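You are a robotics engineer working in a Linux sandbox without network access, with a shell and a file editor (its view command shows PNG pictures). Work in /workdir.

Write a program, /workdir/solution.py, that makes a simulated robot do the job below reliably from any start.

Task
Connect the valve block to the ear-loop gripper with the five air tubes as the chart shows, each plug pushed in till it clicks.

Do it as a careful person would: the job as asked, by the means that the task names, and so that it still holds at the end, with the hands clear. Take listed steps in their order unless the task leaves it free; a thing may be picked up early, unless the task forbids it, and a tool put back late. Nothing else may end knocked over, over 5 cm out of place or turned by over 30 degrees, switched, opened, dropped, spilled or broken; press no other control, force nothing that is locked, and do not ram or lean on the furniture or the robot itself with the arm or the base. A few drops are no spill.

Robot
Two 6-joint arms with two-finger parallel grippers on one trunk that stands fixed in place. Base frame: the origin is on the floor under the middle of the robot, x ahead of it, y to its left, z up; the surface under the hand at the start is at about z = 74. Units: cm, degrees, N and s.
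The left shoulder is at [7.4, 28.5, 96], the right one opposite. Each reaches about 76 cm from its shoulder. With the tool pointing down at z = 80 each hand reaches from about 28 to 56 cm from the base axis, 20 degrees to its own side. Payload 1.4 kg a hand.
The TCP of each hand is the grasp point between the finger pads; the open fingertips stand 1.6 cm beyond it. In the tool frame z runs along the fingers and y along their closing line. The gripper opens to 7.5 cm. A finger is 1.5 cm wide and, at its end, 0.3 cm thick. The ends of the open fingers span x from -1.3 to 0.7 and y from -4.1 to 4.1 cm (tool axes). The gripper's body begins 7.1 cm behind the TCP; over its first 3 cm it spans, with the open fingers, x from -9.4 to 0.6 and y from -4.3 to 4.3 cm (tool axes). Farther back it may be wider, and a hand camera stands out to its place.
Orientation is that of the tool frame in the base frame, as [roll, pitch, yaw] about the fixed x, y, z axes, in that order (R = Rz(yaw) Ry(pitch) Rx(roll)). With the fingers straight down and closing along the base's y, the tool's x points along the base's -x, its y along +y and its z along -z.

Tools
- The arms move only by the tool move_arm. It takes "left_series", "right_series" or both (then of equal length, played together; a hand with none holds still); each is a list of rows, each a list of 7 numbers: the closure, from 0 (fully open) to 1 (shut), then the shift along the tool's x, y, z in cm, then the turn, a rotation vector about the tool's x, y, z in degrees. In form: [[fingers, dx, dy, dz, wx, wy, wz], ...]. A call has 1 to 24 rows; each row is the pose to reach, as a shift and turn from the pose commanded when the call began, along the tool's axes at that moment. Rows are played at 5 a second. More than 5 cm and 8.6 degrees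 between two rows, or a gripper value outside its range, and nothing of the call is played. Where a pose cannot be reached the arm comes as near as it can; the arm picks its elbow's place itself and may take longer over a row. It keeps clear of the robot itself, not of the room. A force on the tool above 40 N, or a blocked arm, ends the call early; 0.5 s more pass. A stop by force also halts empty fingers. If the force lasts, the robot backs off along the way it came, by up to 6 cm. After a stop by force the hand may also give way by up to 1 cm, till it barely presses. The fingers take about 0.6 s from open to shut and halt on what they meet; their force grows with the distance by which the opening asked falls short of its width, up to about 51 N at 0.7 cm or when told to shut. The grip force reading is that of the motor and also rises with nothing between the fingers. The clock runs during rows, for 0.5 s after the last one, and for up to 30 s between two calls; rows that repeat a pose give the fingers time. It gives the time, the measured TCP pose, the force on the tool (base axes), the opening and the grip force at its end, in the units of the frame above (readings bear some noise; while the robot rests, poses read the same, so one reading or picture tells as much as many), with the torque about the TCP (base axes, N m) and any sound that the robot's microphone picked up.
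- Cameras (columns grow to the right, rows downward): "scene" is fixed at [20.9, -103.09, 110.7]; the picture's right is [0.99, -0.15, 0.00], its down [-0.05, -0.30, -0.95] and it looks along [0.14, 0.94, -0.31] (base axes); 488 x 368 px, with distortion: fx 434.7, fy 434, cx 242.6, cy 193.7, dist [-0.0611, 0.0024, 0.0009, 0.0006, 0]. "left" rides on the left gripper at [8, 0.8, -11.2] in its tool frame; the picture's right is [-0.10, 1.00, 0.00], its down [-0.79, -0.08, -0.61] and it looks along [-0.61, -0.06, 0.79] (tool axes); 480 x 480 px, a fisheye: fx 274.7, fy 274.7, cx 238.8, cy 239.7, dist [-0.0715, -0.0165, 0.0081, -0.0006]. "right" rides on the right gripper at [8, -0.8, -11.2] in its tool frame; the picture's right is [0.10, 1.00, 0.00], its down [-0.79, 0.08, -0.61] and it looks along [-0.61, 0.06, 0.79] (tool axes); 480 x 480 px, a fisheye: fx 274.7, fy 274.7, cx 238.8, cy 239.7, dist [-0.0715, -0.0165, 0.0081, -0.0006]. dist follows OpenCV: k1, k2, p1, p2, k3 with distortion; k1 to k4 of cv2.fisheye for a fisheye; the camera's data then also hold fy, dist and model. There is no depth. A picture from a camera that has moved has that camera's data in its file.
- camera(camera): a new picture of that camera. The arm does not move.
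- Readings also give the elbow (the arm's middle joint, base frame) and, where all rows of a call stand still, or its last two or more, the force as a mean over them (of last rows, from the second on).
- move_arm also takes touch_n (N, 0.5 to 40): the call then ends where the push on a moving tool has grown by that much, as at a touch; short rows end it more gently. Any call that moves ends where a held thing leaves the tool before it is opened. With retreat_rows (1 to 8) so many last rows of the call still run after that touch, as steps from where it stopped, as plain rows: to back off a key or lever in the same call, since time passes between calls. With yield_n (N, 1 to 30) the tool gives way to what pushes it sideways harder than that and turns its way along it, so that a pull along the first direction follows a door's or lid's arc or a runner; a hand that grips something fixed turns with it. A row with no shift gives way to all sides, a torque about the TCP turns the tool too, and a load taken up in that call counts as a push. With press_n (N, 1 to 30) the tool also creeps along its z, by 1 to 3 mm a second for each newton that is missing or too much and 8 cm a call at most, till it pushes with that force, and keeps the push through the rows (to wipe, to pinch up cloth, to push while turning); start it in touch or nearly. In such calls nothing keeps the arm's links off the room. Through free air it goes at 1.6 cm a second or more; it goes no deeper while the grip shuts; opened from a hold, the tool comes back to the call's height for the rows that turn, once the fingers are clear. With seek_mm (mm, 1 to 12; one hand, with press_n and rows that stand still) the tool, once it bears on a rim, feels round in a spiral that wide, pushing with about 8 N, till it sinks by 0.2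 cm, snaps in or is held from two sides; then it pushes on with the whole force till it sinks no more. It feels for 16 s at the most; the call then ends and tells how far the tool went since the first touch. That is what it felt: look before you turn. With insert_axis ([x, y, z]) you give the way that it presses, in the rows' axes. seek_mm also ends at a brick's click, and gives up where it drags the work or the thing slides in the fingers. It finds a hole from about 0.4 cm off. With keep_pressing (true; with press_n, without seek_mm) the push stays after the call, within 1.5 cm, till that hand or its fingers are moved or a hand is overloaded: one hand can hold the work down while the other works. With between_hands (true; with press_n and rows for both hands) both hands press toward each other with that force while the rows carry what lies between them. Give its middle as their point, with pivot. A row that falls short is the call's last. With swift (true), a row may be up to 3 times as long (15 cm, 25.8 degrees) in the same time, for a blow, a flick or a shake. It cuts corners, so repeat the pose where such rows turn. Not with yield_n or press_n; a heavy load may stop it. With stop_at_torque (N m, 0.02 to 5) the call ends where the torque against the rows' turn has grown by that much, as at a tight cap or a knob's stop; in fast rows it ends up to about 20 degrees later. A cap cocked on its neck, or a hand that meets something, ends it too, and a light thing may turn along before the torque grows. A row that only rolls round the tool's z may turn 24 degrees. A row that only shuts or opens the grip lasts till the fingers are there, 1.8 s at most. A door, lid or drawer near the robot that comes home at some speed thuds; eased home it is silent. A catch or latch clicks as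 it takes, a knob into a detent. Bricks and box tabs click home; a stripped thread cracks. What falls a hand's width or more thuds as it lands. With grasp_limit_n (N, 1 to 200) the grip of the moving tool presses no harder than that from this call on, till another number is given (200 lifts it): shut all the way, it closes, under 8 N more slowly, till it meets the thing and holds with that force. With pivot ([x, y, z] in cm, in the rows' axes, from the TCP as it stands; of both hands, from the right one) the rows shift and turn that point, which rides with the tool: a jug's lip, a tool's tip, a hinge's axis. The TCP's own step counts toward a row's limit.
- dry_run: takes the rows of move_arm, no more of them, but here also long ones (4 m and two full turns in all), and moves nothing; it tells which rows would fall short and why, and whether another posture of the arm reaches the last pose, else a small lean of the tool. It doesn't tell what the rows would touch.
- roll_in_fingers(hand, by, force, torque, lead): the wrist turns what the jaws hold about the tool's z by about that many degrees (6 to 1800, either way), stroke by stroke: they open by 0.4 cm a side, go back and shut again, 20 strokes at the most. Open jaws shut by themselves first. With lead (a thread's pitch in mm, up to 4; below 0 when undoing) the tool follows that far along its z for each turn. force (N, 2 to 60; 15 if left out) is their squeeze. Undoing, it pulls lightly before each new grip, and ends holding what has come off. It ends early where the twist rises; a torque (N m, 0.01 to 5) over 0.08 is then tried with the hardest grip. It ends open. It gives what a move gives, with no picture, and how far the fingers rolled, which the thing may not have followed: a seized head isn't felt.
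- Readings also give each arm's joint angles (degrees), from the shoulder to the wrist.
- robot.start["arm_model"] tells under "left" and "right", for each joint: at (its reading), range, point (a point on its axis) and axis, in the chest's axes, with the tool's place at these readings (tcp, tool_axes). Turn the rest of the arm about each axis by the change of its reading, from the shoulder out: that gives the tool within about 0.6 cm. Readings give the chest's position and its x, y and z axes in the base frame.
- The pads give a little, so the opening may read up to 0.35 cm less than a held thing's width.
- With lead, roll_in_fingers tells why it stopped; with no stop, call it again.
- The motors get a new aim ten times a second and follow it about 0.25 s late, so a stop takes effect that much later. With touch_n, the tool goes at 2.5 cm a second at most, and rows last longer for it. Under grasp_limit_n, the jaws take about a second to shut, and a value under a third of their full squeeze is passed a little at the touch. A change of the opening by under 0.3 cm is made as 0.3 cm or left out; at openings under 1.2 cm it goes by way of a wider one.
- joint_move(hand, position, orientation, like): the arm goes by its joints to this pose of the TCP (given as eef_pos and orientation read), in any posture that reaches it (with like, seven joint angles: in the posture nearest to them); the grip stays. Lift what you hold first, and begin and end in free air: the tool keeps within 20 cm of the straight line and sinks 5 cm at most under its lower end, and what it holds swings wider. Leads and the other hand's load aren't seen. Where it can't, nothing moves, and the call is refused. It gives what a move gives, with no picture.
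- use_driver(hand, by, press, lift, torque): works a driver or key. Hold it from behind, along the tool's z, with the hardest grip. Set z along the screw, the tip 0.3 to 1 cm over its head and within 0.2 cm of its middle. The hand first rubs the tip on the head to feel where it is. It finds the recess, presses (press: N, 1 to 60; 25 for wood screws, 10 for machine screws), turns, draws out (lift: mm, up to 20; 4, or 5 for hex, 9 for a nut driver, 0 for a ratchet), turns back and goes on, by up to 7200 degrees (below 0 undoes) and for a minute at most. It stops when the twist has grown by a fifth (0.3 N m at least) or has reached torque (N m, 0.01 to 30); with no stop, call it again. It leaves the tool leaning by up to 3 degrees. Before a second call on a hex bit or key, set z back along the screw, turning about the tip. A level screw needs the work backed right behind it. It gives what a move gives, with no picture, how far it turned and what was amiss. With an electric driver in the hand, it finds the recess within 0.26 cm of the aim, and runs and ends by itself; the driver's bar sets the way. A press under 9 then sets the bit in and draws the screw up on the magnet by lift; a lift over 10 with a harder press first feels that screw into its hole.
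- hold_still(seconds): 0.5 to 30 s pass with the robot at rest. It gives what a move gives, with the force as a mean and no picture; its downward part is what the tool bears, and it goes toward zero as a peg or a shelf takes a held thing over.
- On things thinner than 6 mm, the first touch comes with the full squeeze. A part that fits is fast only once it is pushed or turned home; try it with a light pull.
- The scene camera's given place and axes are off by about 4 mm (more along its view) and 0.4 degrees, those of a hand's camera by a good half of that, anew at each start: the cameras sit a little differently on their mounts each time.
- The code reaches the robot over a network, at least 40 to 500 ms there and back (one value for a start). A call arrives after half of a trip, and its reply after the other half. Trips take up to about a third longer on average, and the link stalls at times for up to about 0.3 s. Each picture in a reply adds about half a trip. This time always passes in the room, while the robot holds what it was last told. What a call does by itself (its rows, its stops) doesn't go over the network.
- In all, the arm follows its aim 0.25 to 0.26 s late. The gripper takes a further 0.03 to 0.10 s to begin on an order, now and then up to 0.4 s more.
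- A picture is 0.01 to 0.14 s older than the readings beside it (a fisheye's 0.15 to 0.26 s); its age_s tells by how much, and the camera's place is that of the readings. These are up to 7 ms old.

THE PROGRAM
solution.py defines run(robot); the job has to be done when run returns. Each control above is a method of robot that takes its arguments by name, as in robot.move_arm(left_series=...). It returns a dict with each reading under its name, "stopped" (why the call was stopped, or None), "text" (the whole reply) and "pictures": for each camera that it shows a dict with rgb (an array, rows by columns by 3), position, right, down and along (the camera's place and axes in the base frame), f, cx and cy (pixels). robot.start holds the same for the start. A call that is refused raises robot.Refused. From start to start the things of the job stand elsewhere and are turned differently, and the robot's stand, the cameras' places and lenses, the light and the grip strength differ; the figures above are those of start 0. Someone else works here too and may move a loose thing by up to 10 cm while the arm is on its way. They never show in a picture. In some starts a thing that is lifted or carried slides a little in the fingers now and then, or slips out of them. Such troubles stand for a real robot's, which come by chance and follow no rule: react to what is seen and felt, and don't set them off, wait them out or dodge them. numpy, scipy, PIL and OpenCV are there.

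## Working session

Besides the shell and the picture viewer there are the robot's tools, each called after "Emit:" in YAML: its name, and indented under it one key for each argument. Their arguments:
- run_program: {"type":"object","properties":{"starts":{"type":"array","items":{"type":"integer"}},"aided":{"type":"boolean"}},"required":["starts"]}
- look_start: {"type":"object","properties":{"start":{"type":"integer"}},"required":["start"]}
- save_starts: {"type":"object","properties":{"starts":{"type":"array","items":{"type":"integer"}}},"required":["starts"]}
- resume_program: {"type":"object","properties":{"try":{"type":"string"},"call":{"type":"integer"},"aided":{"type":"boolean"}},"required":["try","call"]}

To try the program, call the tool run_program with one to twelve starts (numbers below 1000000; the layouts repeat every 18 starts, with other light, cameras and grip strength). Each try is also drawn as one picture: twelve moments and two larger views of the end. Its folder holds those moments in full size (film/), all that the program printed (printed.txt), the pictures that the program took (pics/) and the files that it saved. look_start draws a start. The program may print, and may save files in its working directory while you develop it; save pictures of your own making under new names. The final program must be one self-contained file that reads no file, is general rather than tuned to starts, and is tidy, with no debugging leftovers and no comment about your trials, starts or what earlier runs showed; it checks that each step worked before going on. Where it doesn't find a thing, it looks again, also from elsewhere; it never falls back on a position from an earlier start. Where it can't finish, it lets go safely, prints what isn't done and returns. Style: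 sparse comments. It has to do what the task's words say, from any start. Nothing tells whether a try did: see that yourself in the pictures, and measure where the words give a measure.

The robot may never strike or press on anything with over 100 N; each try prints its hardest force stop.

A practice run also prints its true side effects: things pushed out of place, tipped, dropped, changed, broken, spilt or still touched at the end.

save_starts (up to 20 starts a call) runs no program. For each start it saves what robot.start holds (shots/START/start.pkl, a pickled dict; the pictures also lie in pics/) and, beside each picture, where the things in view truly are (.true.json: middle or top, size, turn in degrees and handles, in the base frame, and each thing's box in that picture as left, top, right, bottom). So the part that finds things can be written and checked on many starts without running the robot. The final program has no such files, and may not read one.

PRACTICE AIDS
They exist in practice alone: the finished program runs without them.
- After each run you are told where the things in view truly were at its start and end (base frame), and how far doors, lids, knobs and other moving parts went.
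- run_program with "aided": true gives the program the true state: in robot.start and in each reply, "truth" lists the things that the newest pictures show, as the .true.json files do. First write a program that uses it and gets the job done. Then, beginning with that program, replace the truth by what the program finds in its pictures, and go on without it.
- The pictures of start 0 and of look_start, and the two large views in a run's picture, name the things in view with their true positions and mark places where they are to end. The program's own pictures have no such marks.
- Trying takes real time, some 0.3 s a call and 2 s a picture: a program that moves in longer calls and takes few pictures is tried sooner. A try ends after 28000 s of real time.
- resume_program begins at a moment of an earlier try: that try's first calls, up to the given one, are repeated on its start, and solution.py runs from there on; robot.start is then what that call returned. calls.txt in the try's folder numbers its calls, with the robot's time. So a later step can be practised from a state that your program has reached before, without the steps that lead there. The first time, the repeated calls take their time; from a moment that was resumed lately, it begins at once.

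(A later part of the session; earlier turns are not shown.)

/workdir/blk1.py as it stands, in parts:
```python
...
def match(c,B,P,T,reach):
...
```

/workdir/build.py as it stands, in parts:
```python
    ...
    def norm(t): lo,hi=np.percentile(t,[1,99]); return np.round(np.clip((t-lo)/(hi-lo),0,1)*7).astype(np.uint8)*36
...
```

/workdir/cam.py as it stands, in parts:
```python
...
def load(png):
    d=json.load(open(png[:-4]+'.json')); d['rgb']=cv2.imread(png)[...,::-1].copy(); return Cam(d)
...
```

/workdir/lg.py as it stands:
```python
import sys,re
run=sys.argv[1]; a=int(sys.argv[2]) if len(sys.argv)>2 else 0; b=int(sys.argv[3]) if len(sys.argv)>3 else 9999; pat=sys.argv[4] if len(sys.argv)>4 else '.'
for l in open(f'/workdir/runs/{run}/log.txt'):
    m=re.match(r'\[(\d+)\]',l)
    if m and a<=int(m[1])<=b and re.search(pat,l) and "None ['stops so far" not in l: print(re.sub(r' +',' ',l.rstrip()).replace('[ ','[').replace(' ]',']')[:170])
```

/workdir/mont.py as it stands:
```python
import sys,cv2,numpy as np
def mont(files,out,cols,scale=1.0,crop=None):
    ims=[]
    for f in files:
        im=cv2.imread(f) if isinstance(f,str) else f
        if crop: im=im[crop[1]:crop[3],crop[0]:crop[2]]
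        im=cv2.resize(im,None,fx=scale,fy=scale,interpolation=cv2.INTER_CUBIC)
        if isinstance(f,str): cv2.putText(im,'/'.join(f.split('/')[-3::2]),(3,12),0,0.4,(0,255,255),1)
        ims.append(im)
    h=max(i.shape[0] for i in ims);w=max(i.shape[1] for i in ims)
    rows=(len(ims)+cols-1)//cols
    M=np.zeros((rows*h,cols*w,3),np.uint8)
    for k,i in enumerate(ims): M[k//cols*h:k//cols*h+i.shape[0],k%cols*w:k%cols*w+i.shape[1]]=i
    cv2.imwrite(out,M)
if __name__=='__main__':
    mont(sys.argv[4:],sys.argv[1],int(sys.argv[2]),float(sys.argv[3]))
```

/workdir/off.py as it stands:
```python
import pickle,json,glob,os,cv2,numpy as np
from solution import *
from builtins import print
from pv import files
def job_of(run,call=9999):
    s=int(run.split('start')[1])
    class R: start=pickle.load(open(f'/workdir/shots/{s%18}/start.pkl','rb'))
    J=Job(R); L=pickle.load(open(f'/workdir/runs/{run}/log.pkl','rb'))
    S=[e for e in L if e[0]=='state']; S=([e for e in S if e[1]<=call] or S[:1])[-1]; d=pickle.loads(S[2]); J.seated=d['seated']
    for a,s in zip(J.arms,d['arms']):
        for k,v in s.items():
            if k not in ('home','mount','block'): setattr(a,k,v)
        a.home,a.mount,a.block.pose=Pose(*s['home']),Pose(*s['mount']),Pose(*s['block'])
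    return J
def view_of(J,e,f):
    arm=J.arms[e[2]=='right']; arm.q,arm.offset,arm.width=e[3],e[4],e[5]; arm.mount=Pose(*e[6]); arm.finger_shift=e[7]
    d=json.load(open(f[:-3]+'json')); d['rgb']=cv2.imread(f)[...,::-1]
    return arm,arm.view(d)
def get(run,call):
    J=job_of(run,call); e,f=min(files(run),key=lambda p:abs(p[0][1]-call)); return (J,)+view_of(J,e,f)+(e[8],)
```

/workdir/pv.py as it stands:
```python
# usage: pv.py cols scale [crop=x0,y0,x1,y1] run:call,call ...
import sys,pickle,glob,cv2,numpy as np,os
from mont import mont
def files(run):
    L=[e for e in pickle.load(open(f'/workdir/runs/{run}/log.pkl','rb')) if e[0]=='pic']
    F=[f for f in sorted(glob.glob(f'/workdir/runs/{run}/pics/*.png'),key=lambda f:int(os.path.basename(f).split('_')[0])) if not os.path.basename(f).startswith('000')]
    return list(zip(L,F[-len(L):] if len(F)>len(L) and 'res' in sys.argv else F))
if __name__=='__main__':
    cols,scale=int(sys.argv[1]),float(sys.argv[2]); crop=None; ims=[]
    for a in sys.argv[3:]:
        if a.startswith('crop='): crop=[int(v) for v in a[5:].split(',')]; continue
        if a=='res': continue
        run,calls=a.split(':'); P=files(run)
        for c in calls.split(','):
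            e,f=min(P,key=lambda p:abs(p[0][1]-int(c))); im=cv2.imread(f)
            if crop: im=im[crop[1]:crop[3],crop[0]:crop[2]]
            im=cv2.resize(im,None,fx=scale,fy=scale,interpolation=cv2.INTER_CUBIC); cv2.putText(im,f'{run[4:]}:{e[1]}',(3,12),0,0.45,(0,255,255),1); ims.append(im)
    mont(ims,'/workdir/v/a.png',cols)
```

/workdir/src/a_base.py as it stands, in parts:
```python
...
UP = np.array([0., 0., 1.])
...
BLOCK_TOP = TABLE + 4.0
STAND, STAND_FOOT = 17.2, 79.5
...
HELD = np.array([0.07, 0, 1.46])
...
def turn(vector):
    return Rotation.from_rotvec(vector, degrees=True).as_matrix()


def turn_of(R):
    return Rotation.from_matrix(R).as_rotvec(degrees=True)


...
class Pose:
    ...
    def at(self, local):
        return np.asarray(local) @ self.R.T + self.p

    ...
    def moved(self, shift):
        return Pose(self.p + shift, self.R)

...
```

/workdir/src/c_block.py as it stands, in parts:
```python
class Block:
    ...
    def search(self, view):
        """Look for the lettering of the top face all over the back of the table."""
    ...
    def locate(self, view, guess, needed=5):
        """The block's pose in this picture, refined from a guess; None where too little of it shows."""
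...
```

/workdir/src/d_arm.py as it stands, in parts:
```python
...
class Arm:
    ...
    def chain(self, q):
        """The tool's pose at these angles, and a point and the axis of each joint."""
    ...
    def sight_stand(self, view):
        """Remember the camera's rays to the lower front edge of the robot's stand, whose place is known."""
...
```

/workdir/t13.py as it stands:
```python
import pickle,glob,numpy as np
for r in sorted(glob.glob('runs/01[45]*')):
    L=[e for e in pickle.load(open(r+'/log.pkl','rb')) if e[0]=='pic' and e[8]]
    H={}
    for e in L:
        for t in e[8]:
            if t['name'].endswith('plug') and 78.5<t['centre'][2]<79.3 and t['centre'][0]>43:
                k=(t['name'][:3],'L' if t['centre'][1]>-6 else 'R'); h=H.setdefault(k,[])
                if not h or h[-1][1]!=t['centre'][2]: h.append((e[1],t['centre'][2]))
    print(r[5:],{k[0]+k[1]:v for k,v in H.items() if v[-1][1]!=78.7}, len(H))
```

```bash
cd /workdir && cat > t20.py <<'EOF'
import re,glob,sys,numpy as np
for r in sorted(glob.glob('runs/*')):
    if not any(r.split('/')[1].startswith(p) for p in sys.argv[1:]): continue
    try: L=open(r+'/log.txt').read().splitlines()
    except: continue
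    cur=None
    for l in L:
        l=re.sub(r' +',' ',l).replace('[ ','[').replace(' ]',']')
        m=re.match(r'\[(\d+)\] == (\w+) (\w+)',l)
        if m: cur=dict(c=m[1],col=m[2][:3],side=m[3][0],aims=0,gl=[],push=[],ev=[])
        if not cur: continue
        m=re.search(r'glide (\S+) .*err \[.*\] (\S+) true',l)
        if m: cur['gl'].append(round(-float(m[2])-float(m[1]),2))
        m=re.search(r'width (\S+) \[(\S+) (\S+) (\S+)\] \((\S+), (\S+),',l)
        if m: cur['w']=m[1]; cur['rise']=m[4]; cur['sw']=m[5]
        if ' aim ' in l: cur['aims']+=1
        m=re.search(r'misfit (\S+) expected (\S+)',l)
        if m: cur['hole']=round(float(m[1])+float(m[2]),2); cur['exp']=m[2]; print(); print(r[5:],cur['c'],cur['col'],cur['side'],'gap',cur['gl'],'rise',cur['rise'],'w',cur['w'],'sw',cur['sw'],'exp',cur['exp'],'hole',cur['hole'],'aims',cur['aims'],end=' | ')
        if 'hole' in cur:
            if ' seat ' in l: print('s'+str(int(float(l.split()[-1]))),end=' ')
            if 'regrip' in l: print('RG',end=' ')
            if 'heard' in l: print('*'+l.split('heard: ')[1][:4],end=' ')
            if 'Trying' in l: print('FAIL',end=' ')
EOF
python3 t20.py 018; echo; python3 lg.py 018_start9 140 9999 "==|Trying|!!|lay" | grep -v snap
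```

```text
018_start11 15 bla l gap [-0.04, 0.05] rise -0.45 w 1.46 sw 0 exp 0.29 hole -0.11 aims 4 | s35 *snap 
018_start11 53 gre l gap [-0.06, 0.02] rise -0.53 w 1.47 sw 0 exp 0.34 hole -0.08 aims 1 | s35 *snap 
018_start11 324 blu l gap [-0.1, 0.03] rise -0.53 w 1.46 sw 0 exp 0.35 hole -0.13 aims 1 | s35 s42 *snap 
018_start11 367 red r gap [0.07, 0.36] rise -0.17 w 1.46 sw 0 exp 0.11 hole 0.19 aims 1 | s35 *snap 
018_start11 390 blu r gap [0.01, 0.13] rise -0.38 w 1.46 sw 0 exp 0.25 hole 0.19 aims 1 | s35 *snap 
018_start11 414 bla r gap [-0.05, 0.28] rise -0.18 w 1.27 sw 0 exp 0.27 hole 0.25 aims 1 | s35 *snap 
018_start11 437 yel r gap [0.02, 0.15] rise -0.35 w 1.46 sw 0 exp 0.23 hole 0.19 aims 1 | s35 *snap 
018_start11 460 gre r gap [0.0, 0.14] rise -0.35 w 1.46 sw 0 exp 0.24 hole 0.19 aims 1 | s35 *snap 
018_start11 485 yel l gap [-0.01, 0.09] rise -0.54 w 1.47 sw 0 exp 0.34 hole 0.0 aims 1 | s35 *snap 
018_start12 103 bla l gap [-0.02, 0.14] rise -0.35 w 1.46 sw 0 exp 0.22 hole 0.35 aims 1 | s35 RG s60 *snap 
018_start12 139 gre l gap [-0.17, 0.17] rise -0.38 w 1.48 sw 0 exp 0.23 hole 0.22 aims 1 | s35 *snap 
018_start12 177 yel l gap [-0.17, 0.15] rise -0.35 w 1.46 sw 0 exp 0.23 hole 0.24 aims 1 | s35 *snap 
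018_start12 234 red l gap [-0.25, 0.15] rise -0.39 w 1.46 sw 0 exp 0.25 hole 0.23 aims 1 | s35 *snap 
018_start12 257 blu l gap [-0.31, 0.11] rise -0.36 w 1.45 sw 0 exp 0.24 hole 0.23 aims 1 | s35 *snap 
018_start12 297 red r gap [-0.18, 0.08] rise -0.51 w 1.28 sw 0 exp 0.48 hole -0.27 aims 5 | s35 *snap 
018_start12 340 blu r gap [0.0, -0.07] rise -0.56 w 1.29 sw 0 exp 0.5 hole -0.46 aims 2 | s35 *snap 
018_start12 384 bla r gap [-0.1, 0.08] rise -0.44 w 1.43 sw 0 exp 0.31 hole -0.14 aims 1 | s35 *snap 
018_start12 436 yel r gap [-0.04, -0.07] rise -0.53 w 1.31 sw 0 exp 0.46 hole -0.42 aims 2 | s35 *snap 
018_start12 464 gre r gap [-0.14, -0.11] rise -0.7 w 1.45 sw 9 exp 0.46 hole -0.05 aims 1 | s35 *snap 
018_start9 77 bla l gap [-0.07, 0.09] rise -0.49 w 1.26 sw 9 exp 0.5 hole -0.31 aims 5 | s35 *snap 
018_start9 140 gre l gap [-0.02, 0.03] rise -0.67 w 1.27 sw 0 exp 0.5 hole -0.3 aims 2 | s35 *snap RG s60 *pop' s60 *snap *pop' s60 *snap 
018_start9 433 red l gap [-0.11, -0.01] rise -0.5 w 1.35 sw 0 exp 0.41 hole -0.7 aims 3 | s35 *snap 
018_start9 466 blu l gap [-0.39, 0.19] rise -0.19 w 1.15 sw 0 exp 0.37 hole -0.82 aims 1 | s35 *snap 
018_start9 489 red r gap [0.11, 0.07] rise -0.43 w 1.43 sw 0 exp 0.31 hole 0.07 aims 1 | s35 *snap 
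018_start9 529 blu r gap [-0.09, -0.13] rise -0.63 w 1.26 sw 0 exp 0.5 hole 0.26 aims 1 | s35 RG s60 *snap 
018_start9 567 bla r gap [-0.08, 0.13] rise -0.37 w 1.43 sw 0 exp 0.26 hole 0.14 aims 1 | s35 *snap 
018_start9 605 yel r gap [0.14, -0.04] rise -0.53 w 1.43 sw 0 exp 0.37 hole 0.22 aims 2 | s35 *snap 
018_start9 633 gre r gap [0.05, -0.01] rise -0.52 w 1.29 sw 0 exp 0.47 hole 0.23 aims 1 | s35 *snap 
[140] == green left at [38.48 26.72] 98.0 t=204.1 real=301
[174] !! None ['heard: pop']
[187] !! None ['heard: pop']
[203] == yellow left at [18.78 16.27] 90.0 t=300.6 real=536
[221] == yellow left at [18.75 13.81] 96.0 t=325.1 real=575
[229] Trying again: the fingers do not get round the yellow tube
[234] == yellow left at [18.57 13.91] 96.0 t=341.3 real=591
[244] Trying again: the fingers missed the yellow tube
[249] == yellow left at [18.61 13.87] 94.0 t=360.5 real=611
[252] Trying again: the right hand fell short by 5.9 cm
[257] == yellow left at [18.63 13.88] 94.0 t=372.2 real=621
[273] Trying again: the fingers do not get round the yellow tube
[280] Trying again: the left hand fell short by 3.9 cm
[281] Trying again: the right hand fell short by 3.5 cm
[284] == yellow left at [18.55 13.8] 96.0 t=408.0 real=650
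[287] Trying again: the right hand fell short by 4.5 cm
[294] Trying again: the left hand fell short by 3.4 cm
[297] == red left at [33.16 18.21] 82.0 t=423.0 real=662
[321] !! stopped in row 13 (left hand): the held thing left the tool; the commanded pose is now the measured one ['stopped in row 13 (left hand): the held thing left the 
[321] Trying again: a move was stopped: stopped in row 13 (left hand): the held thing left the tool; the commanded pose is now the measured one
[339] == red left at None None t=479.7 real=761
[409] Trying again: the red plug does not go home
[411] lay [33. 13.61 75.86] True
[418] == red left at [33.93 14.] 114.0 t=599.6 real=1161
[426] lay [24. 14.06 75.83] True
[433] == red left at [24.62 15.38] 116.0 t=621.4 real=1195
[466] == blue left at [29.15 24.1] 82.0 t=671.8 real=1299
[489] == red right at [31.79 -39.95] 260.0 t=708.0 real=1366
[512] == blue right at [24.85 -33.69] 238.0 t=743.6 real=1450
[529] == blue right at [24.78 -33.67] 238.0 t=765.2 real=1479
[567] == black right at [34.17 -49.91] 268.0 t=820.4 real=1614
[590] == yellow right at [19.38 -37.93] 252.0 t=857.4 real=1704
[598] lay [24. -37.11 75.86] True
[605] == yellow right at [24.56 -38.89] 262.0 t=879.6 real=1737
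[633] == green right at [37.2 -34.35] 286.0 t=924.0 real=1852
```

```bash
cd /workdir && ls runs | tr '\n' ' '; python3 t20.py 015 | cut -c1-130; grep -h -A12 "width" runs/014_start1/log.txt | head -30 | cut -c1-160
```

```text
002_start0 003_start0 004_start0 004_start1 004_start10 004_start11 004_start2 004_start3 004_start4 004_start5 004_start6 004_start7 004_start8 004_start9 005_start0 006_start0 007_start0 007_start1 007_start2 008_start0 008_start1 009_start0 009_start1 009_start2 010_start2 011_start0 012_start0 013_start2 014_start0 014_start12 014_start15 014_start16 014_start2 014_start9 015_start12 015_start15 015_start16 015_start9 016_start12 017_start12 018_start11 018_start12 018_start16 018_start9 grep: runs/014_start1/log.txt: No such file or directory
```

```bash
cd /workdir && python3 lg.py 015_start15 10 75 | cut -c1-150
```

```text
[12] survey bla(39 9 98) bla(49 -47 272) blu(34 8 92) blu(37 -49 274) gre(45 15 116) gre(51 -42 278) red(49 22 92) red(41 -35 256) yel(31 15 88) yel(3
[12] == black left at [38.7 8.67] 98.0 t=11.3 real=14
[14] see [([38.76, 8.76], 98, 1.0, [3.39, -0.07])] true [37.8, 8.5, 74.7] 9.0 90
[14] foreign 2.7 blue 0
[14] foreign 3.7 blue 0
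[16] glide 1.5 [-0.11 0.15] 0.87 err [0.27 -0.02] -1.33 true [37.8, 8.5, 74.7] 9.0 90
[18] glide -0.5 [0.05 0.] 0.86 err [-0.17 0.08] 0.25 true [37.8, 8.5, 74.7] 9.0 90
[19] width 1.44 [0.06 0.2 -0.24] (0, 18, 0)
[20] lay [36. 15.56 75.83] True
[27] survey bla(36 16 92) bla(48 -41 288) blu(33 8 92) blu(37 -49 274) gre(45 15 116) gre(50 -42 278) red(49 22 88) red(42 -35 260) yel(31 16 88) yel(
[27] == black left at [35.76 15.84] 92.0 t=36.0 real=41
[29] see [([35.82, 15.96], 92, 1.0, [3.02, -0.07])] true [35.0, 15.7, 74.7] 3.0 90
[29] foreign 2.7 blue 0
[29] foreign 3.7 blue 0
[31] glide 1.5 [-0.13 0.14] 0.92 err [-0.49 -0.27] -1.29 true [35.0, 15.7, 74.7] 3.0 90
[33] glide -0.5 [0. 0.] 0.92 err [0.14 0.17] 0.23 true [35.0, 15.7, 74.7] 3.0 90
[34] width 1.43 [0.12 -0.06 -0.14] (0, 35.0, 0)
[36] held [0.1 -0.05] 0.93
[38] tip [-1.15 0.14 4.86] held [0.07 0.04] 0.89 w 1.43 m 16 true [53.4, -7.8, 85.1] 29.0 1
[38] held [0.07 0.04] 0.89
[40] tip [0.13 -0.11 0.8] held [-0.11 0.12] 0.67 w 1.43 m 16 true [54.6, -8.0, 81.0] 29.0 1
[41] aim 0.15 0
[42] tip [0.09 0. -0.79] held [0.23 0.09] 0.82 w 1.43 m 16 true [54.6, -7.9, 79.4] 29.0 2
[43] !! None ['heard: snap']
[43] push 15 of 21 [-0.38 0.18 -0.57]
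[45] tip [0.09 0.01 -1.45] held [0.12 0.04] 0.85 w 1.43 m 16 true [54.5, -7.9, 78.7] 29.0 1
[50] survey bla(45 -42 268) blu(34 8 94) blu(37 -49 272) gre(45 15 116) gre(50 -41 278) red(50 22 88) red(42 -35 256) yel(31 15 88) yel(30 -42 270)
[50] == green left at [44.94 14.57] 116.0 t=74.5 real=117
[52] see [([45.0, 14.58], 116, 0.89, [3.48, 0.01])] true [43.9, 14.5, 74.7] 26.0 89
[52] foreign 2.7 blue 0
[52] foreign 3.7 blue 0
[54] glide 1.5 [0.15 0.11] 0.69 err [-0.02 -0.01] -1.31 true [43.9, 14.5, 74.7] 26.0 89
[56] glide -0.5 [0.12 -0.02] 0.66 err [0.12 -0.06] 0.28 true [43.9, 14.5, 74.7] 26.0 89
[57] width 1.44 [0.05 -0.12 -0.26] (0, 0, 0)
[58] lay [39. 20.43 75.6] True
[65] survey bla(45 -41 266) blu(34 8 92) blu(37 -49 274) gre(39 21 88) red(49 22 88) red(42 -35 256) yel(31 16 88) yel(30 -42 270)
[65] == green left at [38.61 20.59] 88.0 t=98.4 real=146
[67] see [([38.56, 20.54], 88, 1.0, [2.9, -0.04])] true [37.9, 20.3, 74.7] 0.0 90
[67] foreign 2.7 blue 0
[67] foreign 3.7 blue 0
[69] glide 1.5 [-0.05 0.05] 0.89 err [-0.27 -0.24] -1.32 true [37.9, 20.3, 74.7] 0.0 90
[71] glide -0.5 [0.02 0.01] 0.89 err [0.15 0.26] -0.35 true [37.9, 20.3, 74.7] 0.0 90
[72] width 1.41 [0.21 -0.08 0.09] (0, 35.0, 0)
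[74] held [0.1 -0.03] 0.89
```

```bash
cd /workdir && cat > t21.py <<'EOF'
import re,glob,sys,numpy as np
rows=[]
for r in sorted(glob.glob('runs/*')):
    if not any(r.split('/')[1].startswith(p) for p in sys.argv[1:]): continue
    try: L=open(r+'/log.txt').read().splitlines()
    except: continue
    cur=None
    for l in L:
        l=re.sub(r' +',' ',l).replace('[ ','[').replace(' ]',']')
        m=re.match(r'\[(\d+)\] == (\w+) (\w+)',l)
        if m: cur=dict(c=m[1],col=m[2][:3],side=m[3][0],gl=[])
        if not cur: continue
        m=re.search(r'glide (\S+) .*err \[.*\] (\S+) true',l)
        if m: cur['gl'].append(round(-float(m[2])-float(m[1]),2)); cur['h']=float(m[1])
        m=re.search(r'width (\S+) \[(\S+) (\S+) (\S+)\] \((\S+), (\S+),',l)
        if m: cur['w']=float(m[1]); cur['rise']=float(m[4]); cur['sw']=m[5]
        m=re.search(r'tip \[(\S+) (\S+) (\S+)\]',l)
        if m and 'w' in cur and float(m[3])<-0.5 and 'hole' not in cur and cur['gl']:
            cur['hole']=float(m[1]); rows.append((cur['gl'][-1],cur['rise'],cur['w'],cur['hole'],r[5:],cur['c'],cur['side'],cur['sw'],cur['h']))
for x in sorted(rows): print(*x,end=' || ' )
EOF
python3 t21.py 014 015 | sed 's/_start/s/g' | fold -w 220
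```

```text
0.06 -0.44 1.43 0.2 014s9 171 r 10 -0.5 || 0.07 -0.42 1.46 0.16 014s0 140 l 0 -0.5 || 0.07 -0.42 1.46 0.2 014s0 117 l 0 -0.5 || 0.08 -0.42 1.46 0.2 014s0 27 l 0 -0.5 || 0.09 -0.41 1.45 0.28 014s12 574 l 0 -0.5 || 0.11 -0
.38 1.41 0.28 014s2 93 l 0 -0.5 || 0.12 -0.4 1.27 0.3 015s9 320 r 0 -0.5 || 0.12 -0.4 1.46 0.23 015s12 47 l 0 -0.5 || 0.12 -0.39 1.46 0.2 015s12 162 l 0 -0.5 || 0.12 -0.38 1.41 0.27 014s2 36 l 0 -0.5 || 0.12 -0.38 1.46 0
.22 014s12 208 l 0 -0.5 || 0.13 -0.36 1.39 0.28 014s12 528 l 0 -0.5 || 0.13 -0.34 1.46 0.21 014s16 141 r 0 -0.5 || 0.14 -0.38 1.46 0.28 015s12 119 l 0 -0.5 || 0.14 -0.37 1.46 0.2 015s12 85 l 0 -0.5 || 0.14 -0.35 1.44 0.2
6 014s2 117 l 0 -0.5 || 0.15 -0.36 1.26 0.32 014s12 551 l 0 -0.5 || 0.15 -0.35 1.29 0.41 014s2 239 r 0 -0.5 || 0.16 -0.37 1.46 0.23 014s16 286 r 0 -0.5 || 0.16 -0.34 1.44 0.25 014s2 216 r 0 -0.5 || 0.16 -0.34 1.45 0.16 0
14s9 86 r 0 -0.5 || 0.16 -0.33 1.41 0.27 015s15 245 r 0 -0.5 || 0.16 -0.33 1.45 0.62 014s12 405 l 0 -0.5 || 0.17 -0.32 1.29 0.41 015s15 222 r 0 -0.5 || 0.17 -0.32 1.46 0.17 014s0 94 l 0 -0.5 || 0.17 -0.3 1.45 0.22 014s12
 184 l 0 -0.5 || 0.17 -0.3 1.46 0.5 014s12 480 l 0 -0.5 || 0.18 -0.35 1.43 0.14 014s9 109 r 0 -0.5 || 0.18 -0.34 1.46 0.57 014s12 335 l 0 -0.5 || 0.18 -0.33 1.31 0.35 015s15 175 r 0 -0.5 || 0.18 -0.32 1.27 0.37 015s15 29
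5 r 0 -0.5 || 0.18 -0.32 1.43 0.16 014s9 147 r 0 -0.5 || 0.18 -0.29 1.41 0.2 014s9 63 r 10 -0.5 || 0.18 -0.29 1.45 0.67 014s12 265 l 0 -0.5 || 0.19 -0.32 1.46 0.24 014s0 292 r 0 -0.5 || 0.19 -0.31 1.26 0.34 014s2 192 r 0
 -0.5 || 0.19 -0.3 1.43 0.25 014s15 241 r 0 -0.5 || 0.19 -0.27 1.46 0.21 014s0 269 r 0 -0.5 || 0.19 -0.25 1.27 0.36 014s15 175 r 0 -0.5 || 0.21 -0.29 1.28 0.54 014s0 380 r 0 -0.5 || 0.22 -0.3 1.41 0.26 014s9 371 l 0 -0.5
 || 0.22 -0.28 1.27 0.36 014s15 217 r 0 -0.5 || 0.23 -0.29 1.46 0.3 015s16 47 l -9 -0.5 || 0.23 -0.25 1.27 0.25 015s15 198 r 0 -0.5 || 0.24 -0.25 1.43 0.23 014s15 129 l -10 -0.5 || 0.24 -0.25 1.46 0.22 014s16 48 r 0 -0.5
 || 0.25 -0.27 1.46 0.26 014s16 328 l 0 -0.5 || 0.25 -0.24 1.41 0.34 015s9 59 l -17 -0.5 || 0.25 -0.24 1.46 0.22 015s16 543 r -17 -0.5 || 0.26 -0.27 1.44 0.22 014s15 82 l 0 -0.5 || 0.26 -0.24 1.41 0.31 015s16 195 r 0 -0.
5 || 0.26 -0.24 1.43 0.2 014s15 44 l 0 -0.5 || 0.26 -0.24 1.43 0.24 015s9 284 l 0 -0.5 || 0.27 -0.23 1.27 0.46 015s16 485 r -9 -0.5 || 0.27 -0.23 1.27 0.7 015s15 122 l -17 -0.5 || 0.27 -0.14 1.43 0.09 015s15 27 l 0 -0.5 
|| 0.28 -0.24 1.41 0.15 014s2 12 l 0 -0.5 || 0.28 -0.22 1.43 0.14 015s15 99 l 0 -0.5 || 0.28 -0.18 1.45 0.23 015s12 24 l 0 -0.5 || 0.29 -0.18 1.46 0.18 014s12 136 r 0 -0.5 || 0.3 -0.2 1.46 0.18 015s16 134 l -9 -0.5 || 0.
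3 -0.18 1.43 0.24 015s12 293 r 17 -0.5 || 0.31 -0.18 1.46 0.18 014s12 80 r 0 -0.5 || 0.31 -0.17 1.41 0.28 015s15 152 l -17 -0.5 || 0.31 -0.12 1.46 0.05 015s16 328 r 0 -0.5 || 0.32 -0.23 1.46 0.17 015s16 172 l 0 -0.5 || 0
.32 -0.17 1.44 0.22 015s9 36 l -9 -0.5 || 0.33 -0.18 1.43 0.27 014s15 152 l -10 -0.5 || 0.35 -0.26 1.26 0.21 014s9 211 l 0 -0.5 || 0.36 -0.18 1.46 0.14 015s16 111 l 0 -0.5 || 0.36 -0.15 1.27 0.28 014s9 249 l 0 -0.5 || 0.
37 -0.13 1.41 0.05 014s2 169 r 0 -0.5 || 0.39 -0.16 1.46 0.04 014s0 216 r 0 -0.5 || 0.4 -0.09 1.46 0.05 015s12 317 r 0 -0.5 || 0.41 -0.08 1.43 0.1 014s15 106 l 0 -0.5 || 0.41 -0.06 1.28 0.11 015s12 376 r 0 -0.5 || 0.44 -
0.0 1.27 0.55 014s16 445 l -18 -0.5 || 0.46 -0.08 1.46 -0.13 014s0 51 l -10 -0.5 || 0.46 -0.04 1.46 0.58 014s16 169 r -18 -0.5 || 0.46 -0.03 1.27 0.63 014s9 291 l -10 -0.5 || 0.47 -0.03 1.26 0.02 014s2 141 r 0 -0.5 || 0.
5 0.02 1.46 -0.07 014s16 71 r -10 -0.5 || 0.51 0.02 1.46 0.06 015s16 24 l -9 -0.5 || 0.55 0.05 1.26 -0.06 015s12 185 r 0 -0.5 || 0.6 0.09 1.5 -0.03 014s16 238 r 18 -0.5 || 0.6 0.11 1.46 0.18 014s12 104 r 18 -0.5 || 0.61 
0.13 1.37 -0.32 014s2 59 l 0 -0.5 || 0.62 0.14 1.44 -0.06 015s9 209 l 17 -0.5 || 0.66 0.08 1.47 -0.05 014s0 168 r 0 -0.5 || 0.73 0.29 1.38 -0.34 015s12 457 r 9 -0.5 || 0.85 0.09 1.41 -0.17 015s15 65 l 0 -0.5 || 0.94 0.41
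 1.44 -0.38 015s16 393 r 0 -0.5 || 
```

```bash
cd /workdir && cat t17.py; cat > t22.py <<'EOF'
from off import *
import sys,re
def calib(arm,sight,edges,mode,sig=0.7):
    def bp(x): return Pose(np.array([x[6],x[7],BLOCK_TOP]),turn(UP*x[8]))
    def errors(x):
        out,block=[x[:6]/[0.5,0.6,0.6,3,3,3],[x[9]/sig]],bp(x)
        sh=np.array([x[9],0,0])
        for q,cam in sight:
            tool=arm.chain(q+x[:6])[0].moved(sh)
            out+=[(tool.at(arm.mount.p)-block.at(cam.p))/0.2,turn_of(tool.R@arm.mount.R@(block.R@cam.R).T)/0.6]
        for q,ray in edges if mode else []:
            tool=arm.chain(q+x[:6])[0].moved(sh)
            eye,way=tool.at(arm.mount.p),tool.R@arm.mount.R@ray
            out.append([(eye[0]+way[0]*(STAND_FOOT-eye[2])/way[2]-STAND+0.25)/0.15])
        return np.concatenate(out)
    return least_squares(errors,np.r_[np.zeros(6),arm.block.pose.p[:2],arm.block.pose.yaw,0],loss='soft_l1').x
for run in sys.argv[1:]:
    J=job_of(run,15); P=files(run); log=open(f'runs/{run}/log.txt').read()
    low=[int(m) for m in re.findall(r'\[(\d+)\]\s+glide -0.5',log)]
    for arm in J.arms:
        sight=[];arm.edges=[]; arm.sightings=[]
        for e,f in P:
            if e[2]!=arm.side or e[1]>12: continue
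            _,v=view_of(J,e,f)
            if e[1]<10:
                pose=arm.block.locate(v,arm.block.pose,8) or arm.block.search(v)
                if pose: arm.sight(v,pose)
            else: arm.sight_stand(v)
        e=[e for e,f in P if e[2]==arm.side and e[1]>12][0]; arm.mount=Pose(*e[6]); off0=e[4]
        T=[t for t in json.load(open(f'shots/{int(run.split("start")[1])%18}/pics/000_scene.true.json'))] if 0 else None
        for name,mode,sig in (('none',0,1e-3),('joint',1,1e-3),('s.4',1,0.4),('s1',1,1.0)):
            x=calib(arm,arm.sightings,arm.edges,mode,sig); errs=[];dz=[]
            for e,f in P:
                if e[2]==arm.side and e[1] in low and e[8]:
                    a,v=view_of(J,e,f); t0=arm.chain(e[3]+off0)[0]; t1=arm.chain(e[3]+x[:6])[0].moved([x[9],0,0])
                    pl=[np.array(t['centre']) for t in e[8] if t['name'].endswith('plug')]
                    p=min(pl,key=lambda p:np.linalg.norm(p-t0.at(HELD)))
                    errs.append(t1.at(HELD)-p)
            if errs: print(run,arm.side,name,x[:6].round(1),'sh',x[9].round(2),'blk',x[6:8].round(1),'err',np.median(errs,0).round(2),len(errs))
EOF
python3 t22.py 018_start9 018_start11 018_start12
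```

```text
import re,glob,sys,numpy as np
for f in sorted(glob.glob(f'runs/{sys.argv[1]}*/log.txt')):
    S={'left':[],'right':[]}; side=None; E=[]
    for l in open(f):
        l=re.sub(r' +',' ',l).replace('[ ','[').replace(' ]',']')
        m=re.search(r'(\w+) edge \[(\S+)',l)
        if m: E.append(float(m[2]))
        m=re.search(r'== \w+ (\w+)',l)
        if m: side=m[1]
        m=re.search(r'see \[\(\[(\S+), (\S+)\].*true \[(\S+), (\S+), (\S+)\]',l)
        if m and abs(float(m[1])-float(m[3]))<3 and abs(float(m[2])-float(m[4]))<3: S[side].append((float(m[3]),float(m[1])-float(m[3])))
    print(f[5:16],E,{k:' '.join(f'{a:.0f}:{b:+.1f}' for a,b in sorted(set((round(a),round(b,1)) for a,b in v))[:7]) for k,v in S.items()})
018_start9 left none [ 0.   0.5  0.9  1.8 -1.9  0.7] sh 0.0 blk [43.1 -0.4] err [-1.6  -1.23  0.41] 6
018_start9 left joint [-0.7  1.7 -0.3  0.4 -2.1 -0.7] sh 0.0 blk [44.  -0.8] err [-0.84 -1.56 -0.38] 6
018_start9 left s.4 [-0.2  1.   0.4  1.8 -1.7  1. ] sh 1.58 blk [45.  -0.4] err [ 0.19 -1.2   0.28] 6
018_start9 left s1 [-0.1  0.7  0.7  2.  -1.6  1.2] sh 1.89 blk [45.1 -0.3] err [ 0.38 -1.15  0.43] 6
018_start9 right none [-0.   0.   0.2 -1.3  0.3  1. ] sh -0.0 blk [ 45.  -26.5] err [ 0.13  0.23 -0.36] 6
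018_start9 right joint [-0.   0.3 -0.  -1.7  0.4  1.3] sh 0.0 blk [ 45.2 -26.5] err [ 0.32  0.24 -0.51] 6
018_start9 right s.4 [-0.   0.1  0.1 -1.4  0.4  1.2] sh 0.29 blk [ 45.4 -26.5] err [ 0.5   0.21 -0.4 ] 6
018_start9 right s1 [-0.   0.   0.2 -1.3  0.4  1.2] sh 0.43 blk [ 45.4 -26.5] err [ 0.58  0.2  -0.36] 6
018_start11 left none [ 0.   0.1  0.3  0.5  0.4 -6.1] sh -0.0 blk [44.1  5.8] err [-0.56  0.22  0.2 ] 9
018_start11 left joint [-0.4  0.8 -0.3 -0.6  0.3 -7. ] sh 0.0 blk [44.7  5.6] err [-0.05  0.16 -0.35] 9
018_start11 left s.4 [-0.1  0.3  0.1  0.3  0.4 -6.2] sh 0.89 blk [45.2  5.7] err [0.46 0.22 0.06] 9
018_start11 left s1 [-0.   0.2  0.3  0.5  0.4 -6.1] sh 1.11 blk [45.3  5.8] err [0.59 0.23 0.16] 9
018_start11 right none [ 0.  -0.1 -0.  -1.1  2.7 -1.6] sh 0.0 blk [ 45.1 -22.4] err [ 0.16 -0.7  -0.08] 6
018_start11 right joint [ 0.   0.2 -0.3 -1.5  2.5 -1.8] sh 0.0 blk [ 45.3 -22.3] err [ 0.41 -0.62 -0.29] 6
018_start11 right s.4 [ 0.1  0.  -0.1 -1.3  2.5 -1.9] sh 0.3 blk [ 45.5 -22.3] err [ 0.58 -0.63 -0.18] 6
018_start11 right s1 [ 0.1 -0.1 -0.  -1.2  2.5 -1.9] sh 0.43 blk [ 45.5 -22.3] err [ 0.65 -0.63 -0.12] 6
018_start12 left none [-0.   0.1  0.3 -2.8 -0.4  2.3] sh 0.0 blk [45.5  9.8] err [ 0.63 -0.66 -0.46] 5
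018_start12 left joint [-0.1  0.1  0.4 -2.6 -0.   2.9] sh -0.0 blk [45.5 10. ] err [ 0.57 -0.49 -0.32] 5
018_start12 left s.4 [-0.1  0.1  0.4 -2.6 -0.1  2.9] sh -0.04 blk [45.4 10. ] err [ 0.54 -0.5  -0.34] 5
018_start12 left s1 [-0.1  0.1  0.3 -2.6 -0.1  2.8] sh -0.07 blk [45.4 10. ] err [ 0.52 -0.51 -0.35] 5
018_start12 right none [-0.   0.1  0.5  1.1  0.3  1.5] sh 0.0 blk [ 43.7 -16.4] err [-1.08  0.4   0.35] 5
018_start12 right joint [-0.2  1.6 -0.7 -0.3  0.4  1.7] sh 0.0 blk [ 44.7 -16.2] err [-0.43  0.8  -0.53] 5
018_start12 right s.4 [-0.1  0.4  0.3  0.9  0.6  2. ] sh 1.38 blk [ 45.4 -16.5] err [0.44 0.4  0.23] 5
018_start12 right s1 [-0.1  0.2  0.4  1.1  0.6  2. ] sh 1.6 blk [ 45.5 -16.5] err [0.58 0.34 0.34] 5
```

```bash
cd /workdir && python3 lg.py 018_start9 297 418 | grep -v -E "foreign|pull " | cut -c1-140
```

```text
[297] survey bla(34 -50 268) blu(29 24 80) blu(25 -33 256) gre(39 -34 290) red(33 18 82) red(33 -39 272) yel(19 14 94) yel(22 -38 250)
[297] == red left at [33.16 18.21] 82.0 t=423.0 real=662
[299] see [([32.21, 17.08], 82, 1.0, [1.47, -0.58])] true [32.8, 18.8, 74.7] -5.0 90
[301] glide 1.5 [0.05 0.18] 0.87 err [-0.12 0.03] -0.98 true [32.8, 18.8, 74.7] -5.0 90
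[303] glide -0.5 [-0.02 0.04] 0.87 err [0.05 -0.1] 0.43 true [32.8, 18.8, 74.7] -5.0 90
[304] width 1.14 [0.02 -0.04 -0.26] (0, 35.0, 0)
[306] held [0.08 0.08] 0.87
[307] miss left [-0.62 0.15 -0.78] [-0.63 -0.22 -0.33 -0.38 0.28 -0.01]
[308] tip [-1.51 0.04 4.07] held [0.08 0.1] 0.82 w 1.12 m 18 true [43.7, 4.7, 84.1] 15.0 2
[308] held [0.08 0.1] 0.82
[310] tip [-0.46 0.06 0.58] held [0.11 0.09] 0.81 w 1.12 m 17 true [44.7, 4.8, 80.7] 16.0 1
[311] aim -0.35 0.1
[312] tip [-0.34 -0.07 -0.01] held [0.1 0.1] 0.8 w 1.12 m 18 true [44.8, 4.7, 80.1] 16.0 1
[315] tip [-0.33 -0.38 0.64] held [0.08 0.11] 0.76 w 1.12 m 18 true [44.8, 4.4, 80.7] 15.0 1
[316] aim -0.05 0.03
[317] tip [0.16 -0.13 0.02] held [0.08 0.1] 0.79 w 1.12 m 18 true [45.2, 4.6, 80.1] 16.0 1
[320] tip [-1.3 -0.15 0.28] held [0.08 0.15] 0.78 w 1.12 m 18 true [43.8, 4.6, 80.4] 15.0 2
[321] !! stopped in row 13 (left hand): the held thing left the tool; the commanded pose is now the measured one ['stopped in row 13 (left h
[321] Trying again: a move was stopped: stopped in row 13 (left hand): the held thing left the tool; the commanded pose is now the measured 
[325] miss left [0.23 0.09 0.96] [-0.35 -2.07 2.18 -1.93 -0.72 -0.33]
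[327] survey bla(34 -50 268) blu(29 24 82) blu(25 -33 256) gre(38 -34 290) red(32 -41 252) yel(19 14 94) yel(21 -38 250)
[330] survey bla(34 -50 268) blu(29 24 82) blu(25 -33 256) gre(39 -34 290) red(32 -41 252) yel(19 14 94) yel(21 -38 250)
[333] survey bla(34 -50 268) blu(29 25 80) blu(25 -33 258) gre(39 -34 290) red(32 -41 252) yel(18 15 96) yel(22 -39 250)
[336] survey bla(34 -50 268) blu(29 25 80) blu(25 -33 258) gre(39 -34 292) red(32 -41 254) yel(18 15 96) yel(22 -39 250)
[339] survey bla(34 -50 268) blu(29 25 80) blu(25 -32 258) gre(39 -34 292) red(32 -41 254) yel(18 13 94) yel(22 -39 250)
[339] == red left at None None t=479.7 real=761
[341] tip [-4.18 0.17 5.59] held [1.1 0.12] 0.62 w 2.7 m 18 true [44.7, 4.7, 79.7] 26.0 5
[341] regrip 60 1.1
[344] tip [-0.06 -0.57 2.82] held [0.72 0.62] 0.81 w 2.7 m 17 true [44.7, 4.7, 79.7] 27.0 6
[346] tip [0.06 -0.18 1.26] held [-0.53 0.18] 0.83 w 2.7 m 18 true [44.7, 4.7, 79.7] 27.0 6
[348] tip [0.12 -0.01 1.27] held [-0.48 0.03] 0.84 w 1.44 m 18 true [44.7, 4.7, 79.7] 25.0 6
[348] seat 60
[349] push 15 of 28 [-1.05 0.15 -1.49]
[350] push 20 of 28 [-1.34 0.24 -1.81]
[351] push 25 of 28 [-1.59 0.23 -2.35]
[352] push 28 of 28 [-1.66 0.17 -2.46]
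[354] tip [-0.04 0.03 -1.46] held [-0.46 0.] 0.83 w 1.44 m 18 true [44.7, 4.7, 79.3] 25.0 5
[357] tip [-0.23 0.13 1.72] held [-0.43 0.01] 0.86 w 1.44 m 17 true [44.5, 4.8, 82.5] 25.0 5
[359] tip [-1.47 -0.03 3.75] held [-0.43 0.07] 0.73 w 1.43 m 17 true [43.3, 4.7, 84.6] 25.0 5
[361] tip [-0.21 0.25 0.37] held [-0.48 0.] 0.87 w 1.43 m 17 true [44.5, 4.9, 81.2] 25.0 6
[362] aim 0.0 0.1
[363] tip [-0.47 0.14 -0.72] held [-0.49 0.02] 0.86 w 1.43 m 18 true [44.3, 4.8, 80.1] 25.0 6
[363] seat 60
[364] push 15 of 28 [-0.99 0.14 -0.65]
[365] push 20 of 28 [-1.29 0.32 -1.31]
[366] push 25 of 28 [-1.41 0.26 -1.47]
[367] push 28 of 28 [-1.49 0.25 -1.59]
[369] tip [-0.44 0.13 -0.72] held [-0.51 0.01] 0.86 w 1.43 m 18 true [44.3, 4.8, 80.1] 25.0 5
[369] seat 65
[370] push 15 of 28 [-0.78 0.04 -1.44]
[371] push 20 of 28 [-1.01 0.13 -1.72]
[372] push 25 of 28 [-1.23 0.19 -2.22]
[373] push 28 of 28 [-1.29 0.18 -2.39]
[375] tip [-0.15 0.02 -1.31] held [-0.49 0.] 0.83 w 1.43 m 18 true [44.8, 4.7, 79.5] 25.0 10
[378] tip [-0.4 0.24 1.35] held [-0.49 0.] 0.87 w 1.43 m 17 true [44.6, 4.9, 82.1] 25.0 10
[381] tip [-1.44 -0.06 3.49] held [-0.43 0.06] 0.77 w 1.43 m 18 true [43.3, 4.6, 84.3] 23.0 5
[383] tip [-0.29 0.08 0.31] held [-0.5 0.03] 0.86 w 1.43 m 18 true [44.5, 4.8, 81.1] 24.0 5
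[384] aim 0.0 0.1
[385] tip [-0.45 0.32 -0.73] held [-0.53 0.] 0.85 w 1.43 m 18 true [44.3, 5.0, 80.1] 24.0 6
[385] seat 60
[386] push 15 of 28 [-0.93 0.22 -0.74]
[387] push 20 of 28 [-1.25 0.3 -1.07]
[388] push 25 of 28 [-1.5 0.34 -1.57]
[389] push 28 of 28 [-1.55 0.29 -1.67]
[391] tip [-0.4 0.29 -0.73] held [-0.52 0.03] 0.86 w 1.43 m 18 true [44.3, 5.0, 80.1] 24.0 5
[391] seat 65
[392] push 15 of 28 [-1.04 0.21 -1.]
[393] push 20 of 28 [-1.24 0.29 -1.29]
[394] push 25 of 28 [-1.49 0.32 -1.84]
[395] push 28 of 28 [-1.56 0.29 -1.91]
[397] tip [-0.44 0.28 -0.73] held [-0.52 0.01] 0.86 w 1.43 m 17 true [44.5, 5.0, 80.1] 24.0 10
[397] seat 55
[398] push 15 of 28 [-1.04 -0.01 -0.61]
[399] push 20 of 28 [-1.6 0.18 -1.26]
[400] push 25 of 28 [-1.75 0.13 -1.55]
[401] push 28 of 28 [-1.84 0.09 -1.65]
[403] tip [-0.1 0.21 -0.78] held [-0.52 -0.01] 0.82 w 1.43 m 18 true [44.3, 4.9, 80.1] 23.0 1
[403] seat 70
[404] push 15 of 28 [-1.13 -0. -1.52]
[405] push 20 of 28 [-1.12 0.18 -1.78]
[406] push 25 of 28 [-1.42 0.29 -2.39]
[407] push 28 of 28 [-1.49 0.26 -2.54]
[409] tip [-0.24 0.02 -1.19] held [-0.52 0.01] 0.84 w 1.43 m 17 true [45.0, 4.7, 79.6] 25.0 15
[409] Trying again: the red plug does not go home
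[411] lay [33. 13.61 75.86] True
[418] survey bla(34 -50 266) blu(29 24 82) blu(25 -33 256) gre(38 -34 292) red(34 14 114) red(33 -41 266) yel(19 14 94) yel(22 -38 250)
[418] == red left at [33.93 14.] 114.0 t=599.6 real=1161
```

```bash
cd /workdir && python3 lg.py 018_start9 535 567 | grep -v -E "foreign|pull " | cut -c1-140; python3 lg.py 018_start9 150 202 "tip|!!|seat|regrip" | cut -c1-120; python3 pv.py 4 2 crop=150,110,330,290 018_start9:548,554,558,563 && echo ok
```

```text
[535] glide -0.5 [0.01 -0.05] 0.9 err [0.12 -0.02] 0.63 true [23.7, -33.8, 74.8] 148.0 90
[536] width 1.26 [-0.04 0.08 -0.63] (0, 35.0, 0)
[538] held [0.12 0.03] 0.94
[540] tip [-1.35 -0.38 4.46] held [0.15 0.] 0.93 w 1.26 m 17 true [42.9, -22.6, 84.6] -180.0 1
[540] held [0.15 0.] 0.93
[542] tip [0.3 -0.19 0.66] held [0.14 0.05] 0.89 w 1.26 m 17 true [44.5, -22.5, 80.9] 179.0 1
[543] aim 0.4 0.1
[544] tip [0.26 -0.02 -0.61] held [0.21 0.05] 0.87 w 1.26 m 16 true [44.5, -22.3, 79.6] -180.0 1
[544] misfit -0.24 expected 0.5 usual -0.12
[544] seat 35.0
[545] push 15 of 17 [-0.4 -0.43 -0.28]
[546] push 17 of 17 [-0.44 -0.44 -0.4]
[548] tip [0.29 -0.02 -1.21] held [0.2 0.05] 0.94 w 1.24 m 15 true [44.5, -22.3, 79.0] 180.0 1
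[548] regrip 60 1.2114771212569262
[551] tip [0.1 0.07 2.62] held [1.35 -0.1] 0.84 w 2.66 m 17 true [44.5, -22.3, 79.0] 179.0 1
[553] tip [-0.36 0. 0.94] held [-0.27 -0.02] 0.86 w 2.66 m 17 true [44.5, -22.3, 79.0] 179.0 1
[555] tip [0.11 -0.03 1.58] held [0.54 0.05] 0.86 w 2.66 m 16 true [44.5, -22.3, 79.0] 179.0 1
[557] tip [0.13 0.01 1.55] held [0.53 0.] 0.87 w 1.22 m 16 true [44.6, -22.3, 79.0] 179.0 1
[557] seat 60
[558] push 15 of 28 [-0.33 -0.24 -0.06]
[559] push 20 of 28 [-0.64 -0.34 -0.35]
[560] !! None ['heard: snap']
[560] push 25 of 28 [-0.85 -0.41 -0.79]
[562] tip [0.01 -0.01 -1.45] held [0.45 0.] 0.85 w 1.22 m 17 true [44.5, -22.3, 78.8] 179.0 1
[567] survey bla(34 -50 268) gre(37 -34 288) yel(18 14 116) yel(19 -38 252)
[567] == black right at [34.17 -49.91] 268.0 t=820.4 real=1614
[151] tip [-0.82 0.37 4.62] held [-0.2 -0.01] 0.66 w 1.27 m 18 true [44.2, -3.4, 84.7] 29.0 2
[153] tip [-0.03 -0.26 0.83] held [-0.05 0.] 0.85 w 1.27 m 18 true [44.9, -3.9, 80.7] 29.0 1
[155] tip [0.29 -0.16 0.18] held [-0.06 -0.01] 0.85 w 1.27 m 18 true [45.2, -3.8, 80.1] 30.0 1
[158] tip [-0.57 -0.07 0.45] held [-0.07 0.] 0.84 w 1.27 m 18 true [44.3, -3.8, 80.4] 29.0 2
[160] tip [-0.3 0.01 -0.61] held [-0.03 0.03] 0.81 w 1.27 m 17 true [44.6, -3.7, 79.3] 29.0 3
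[160] seat 35.0
[161] !! None ['heard: snap']
[163] tip [-0.31 0.01 -1.21] held [-0.07 -0.01] 0.84 w 1.27 m 18 true [44.5, -3.7, 78.7] 29.0 1
[163] regrip 60 1.2146456847587597
[166] tip [-0.33 -0.01 2.84] held [1.45 0.07] 0.75 w 2.67 m 18 true [44.5, -3.7, 78.7] 29.0 1
[168] tip [0.08 0.21 1.24] held [0.43 -0.23] 0.82 w 2.67 m 18 true [44.5, -3.7, 78.7] 29.0 1
[170] tip [0.08 0.05 1.26] held [0.43 -0.03] 0.8 w 1.41 m 18 true [44.5, -3.7, 78.7] 29.0 1
[170] seat 60
[173] tip [-0.01 -0. -1.23] held [0.43 0.] 0.81 w 1.4 m 18 true [44.5, -3.7, 78.7] 28.0 1
[174] !! None ['heard: pop']
[176] tip [-0.23 0.19 0.9] held [0.43 -0.01] 0.85 w 1.4 m 18 true [44.4, -3.5, 80.9] 29.0 2
[178] tip [-1.33 -0.13 3.88] held [0.48 0.03] 0.86 w 1.4 m 18 true [43.2, -3.8, 83.8] 28.0 1
[180] tip [0.1 0.28 0.87] held [0.43 0.] 0.84 w 1.4 m 18 true [44.6, -3.4, 80.8] 28.0 1
[182] tip [-0.14 -0.02 -0.66] held [0.4 0.] 0.81 w 1.4 m 18 true [44.4, -3.7, 79.3] 28.0 2
[182] seat 60
[183] !! None ['heard: snap']
[185] tip [-0.07 -0.03 -1.24] held [0.38 0.01] 0.8 w 1.4 m 18 true [44.5, -3.7, 78.7] 28.0 1
[187] !! None ['heard: pop']
[189] tip [0. -0.11 3.] held [0.46 0.03] 0.86 w 1.4 m 18 true [44.5, -3.7, 82.9] 28.0 2
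[191] tip [-1.24 -0.01 3.86] held [0.44 0.03] 0.86 w 1.4 m 18 true [43.3, -3.7, 83.9] 28.0 2
[193] tip [0.17 0.18 0.86] held [0.39 0.] 0.84 w 1.4 m 18 true [44.7, -3.5, 80.8] 28.0 2
[195] tip [-0.07 -0.03 -0.69] held [0.39 0.] 0.82 w 1.4 m 18 true [44.5, -3.7, 79.3] 28.0 1
[195] seat 60
[196] !! None ['heard: snap']
[198] tip [-0.05 -0.03 -1.26] held [0.38 0.03] 0.78 w 1.4 m 17 true [44.5, -3.7, 78.7] 28.0 1
ok
```

View /workdir/v/a.png

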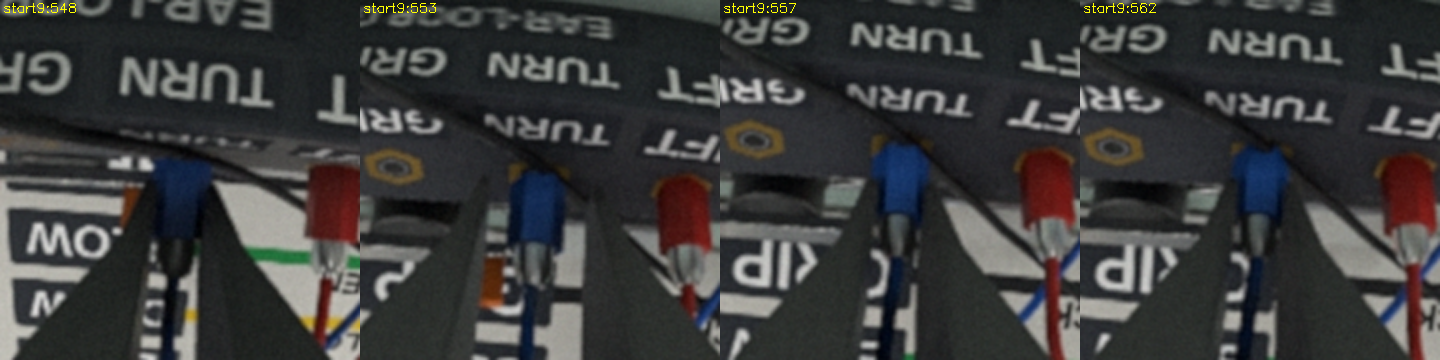

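```bash
cd /workdir && python3 - <<'EOF'
import pickle
L=pickle.load(open('runs/018_start9/log.pkl','rb'))
last=None
for e in L:
    if e[0]=='pic' and e[1]>555 and e[8]:
        T=[(t['centre'],t['tilt']) for t in e[8] if t['name']=='blue plug' and t['centre'][1]<-15]
        if T and T!=last: print(e[1],T); last=T
EOF
ls runs/018_start9 runs/018_start9/film; python3 t13.py 018 2>&1 | tail -5
```

```text
557 [([44.6, -22.3, 79.0], 1)]
562 [([44.5, -22.3, 78.8], 1)]
566 [([44.6, -22.3, 78.9], 2)]
642 [([44.6, -22.3, 79.0], 2)]
runs/018_start9:
calls.txt
film
film.png
log.pkl
log.txt
pics
printed.txt
solution.py

runs/018_start9/film:
00_0s.png
01_36s.png
02_70s.png
03_109s.png
04_154s.png
05_222s.png
06_317s.png
07_441s.png
08_606s.png
09_712s.png
10_838s.png
11_962s.png
014_start9 {'greR': [(189, 78.7), (262, 78.8)]} 7
015_start12 {'yelL': [(105, 78.9), (118, 79.0)]} 7
015_start15 {} 9
015_start16 {'redL': [(152, 78.7), (281, 78.8)]} 7
015_start9 {} 5
```

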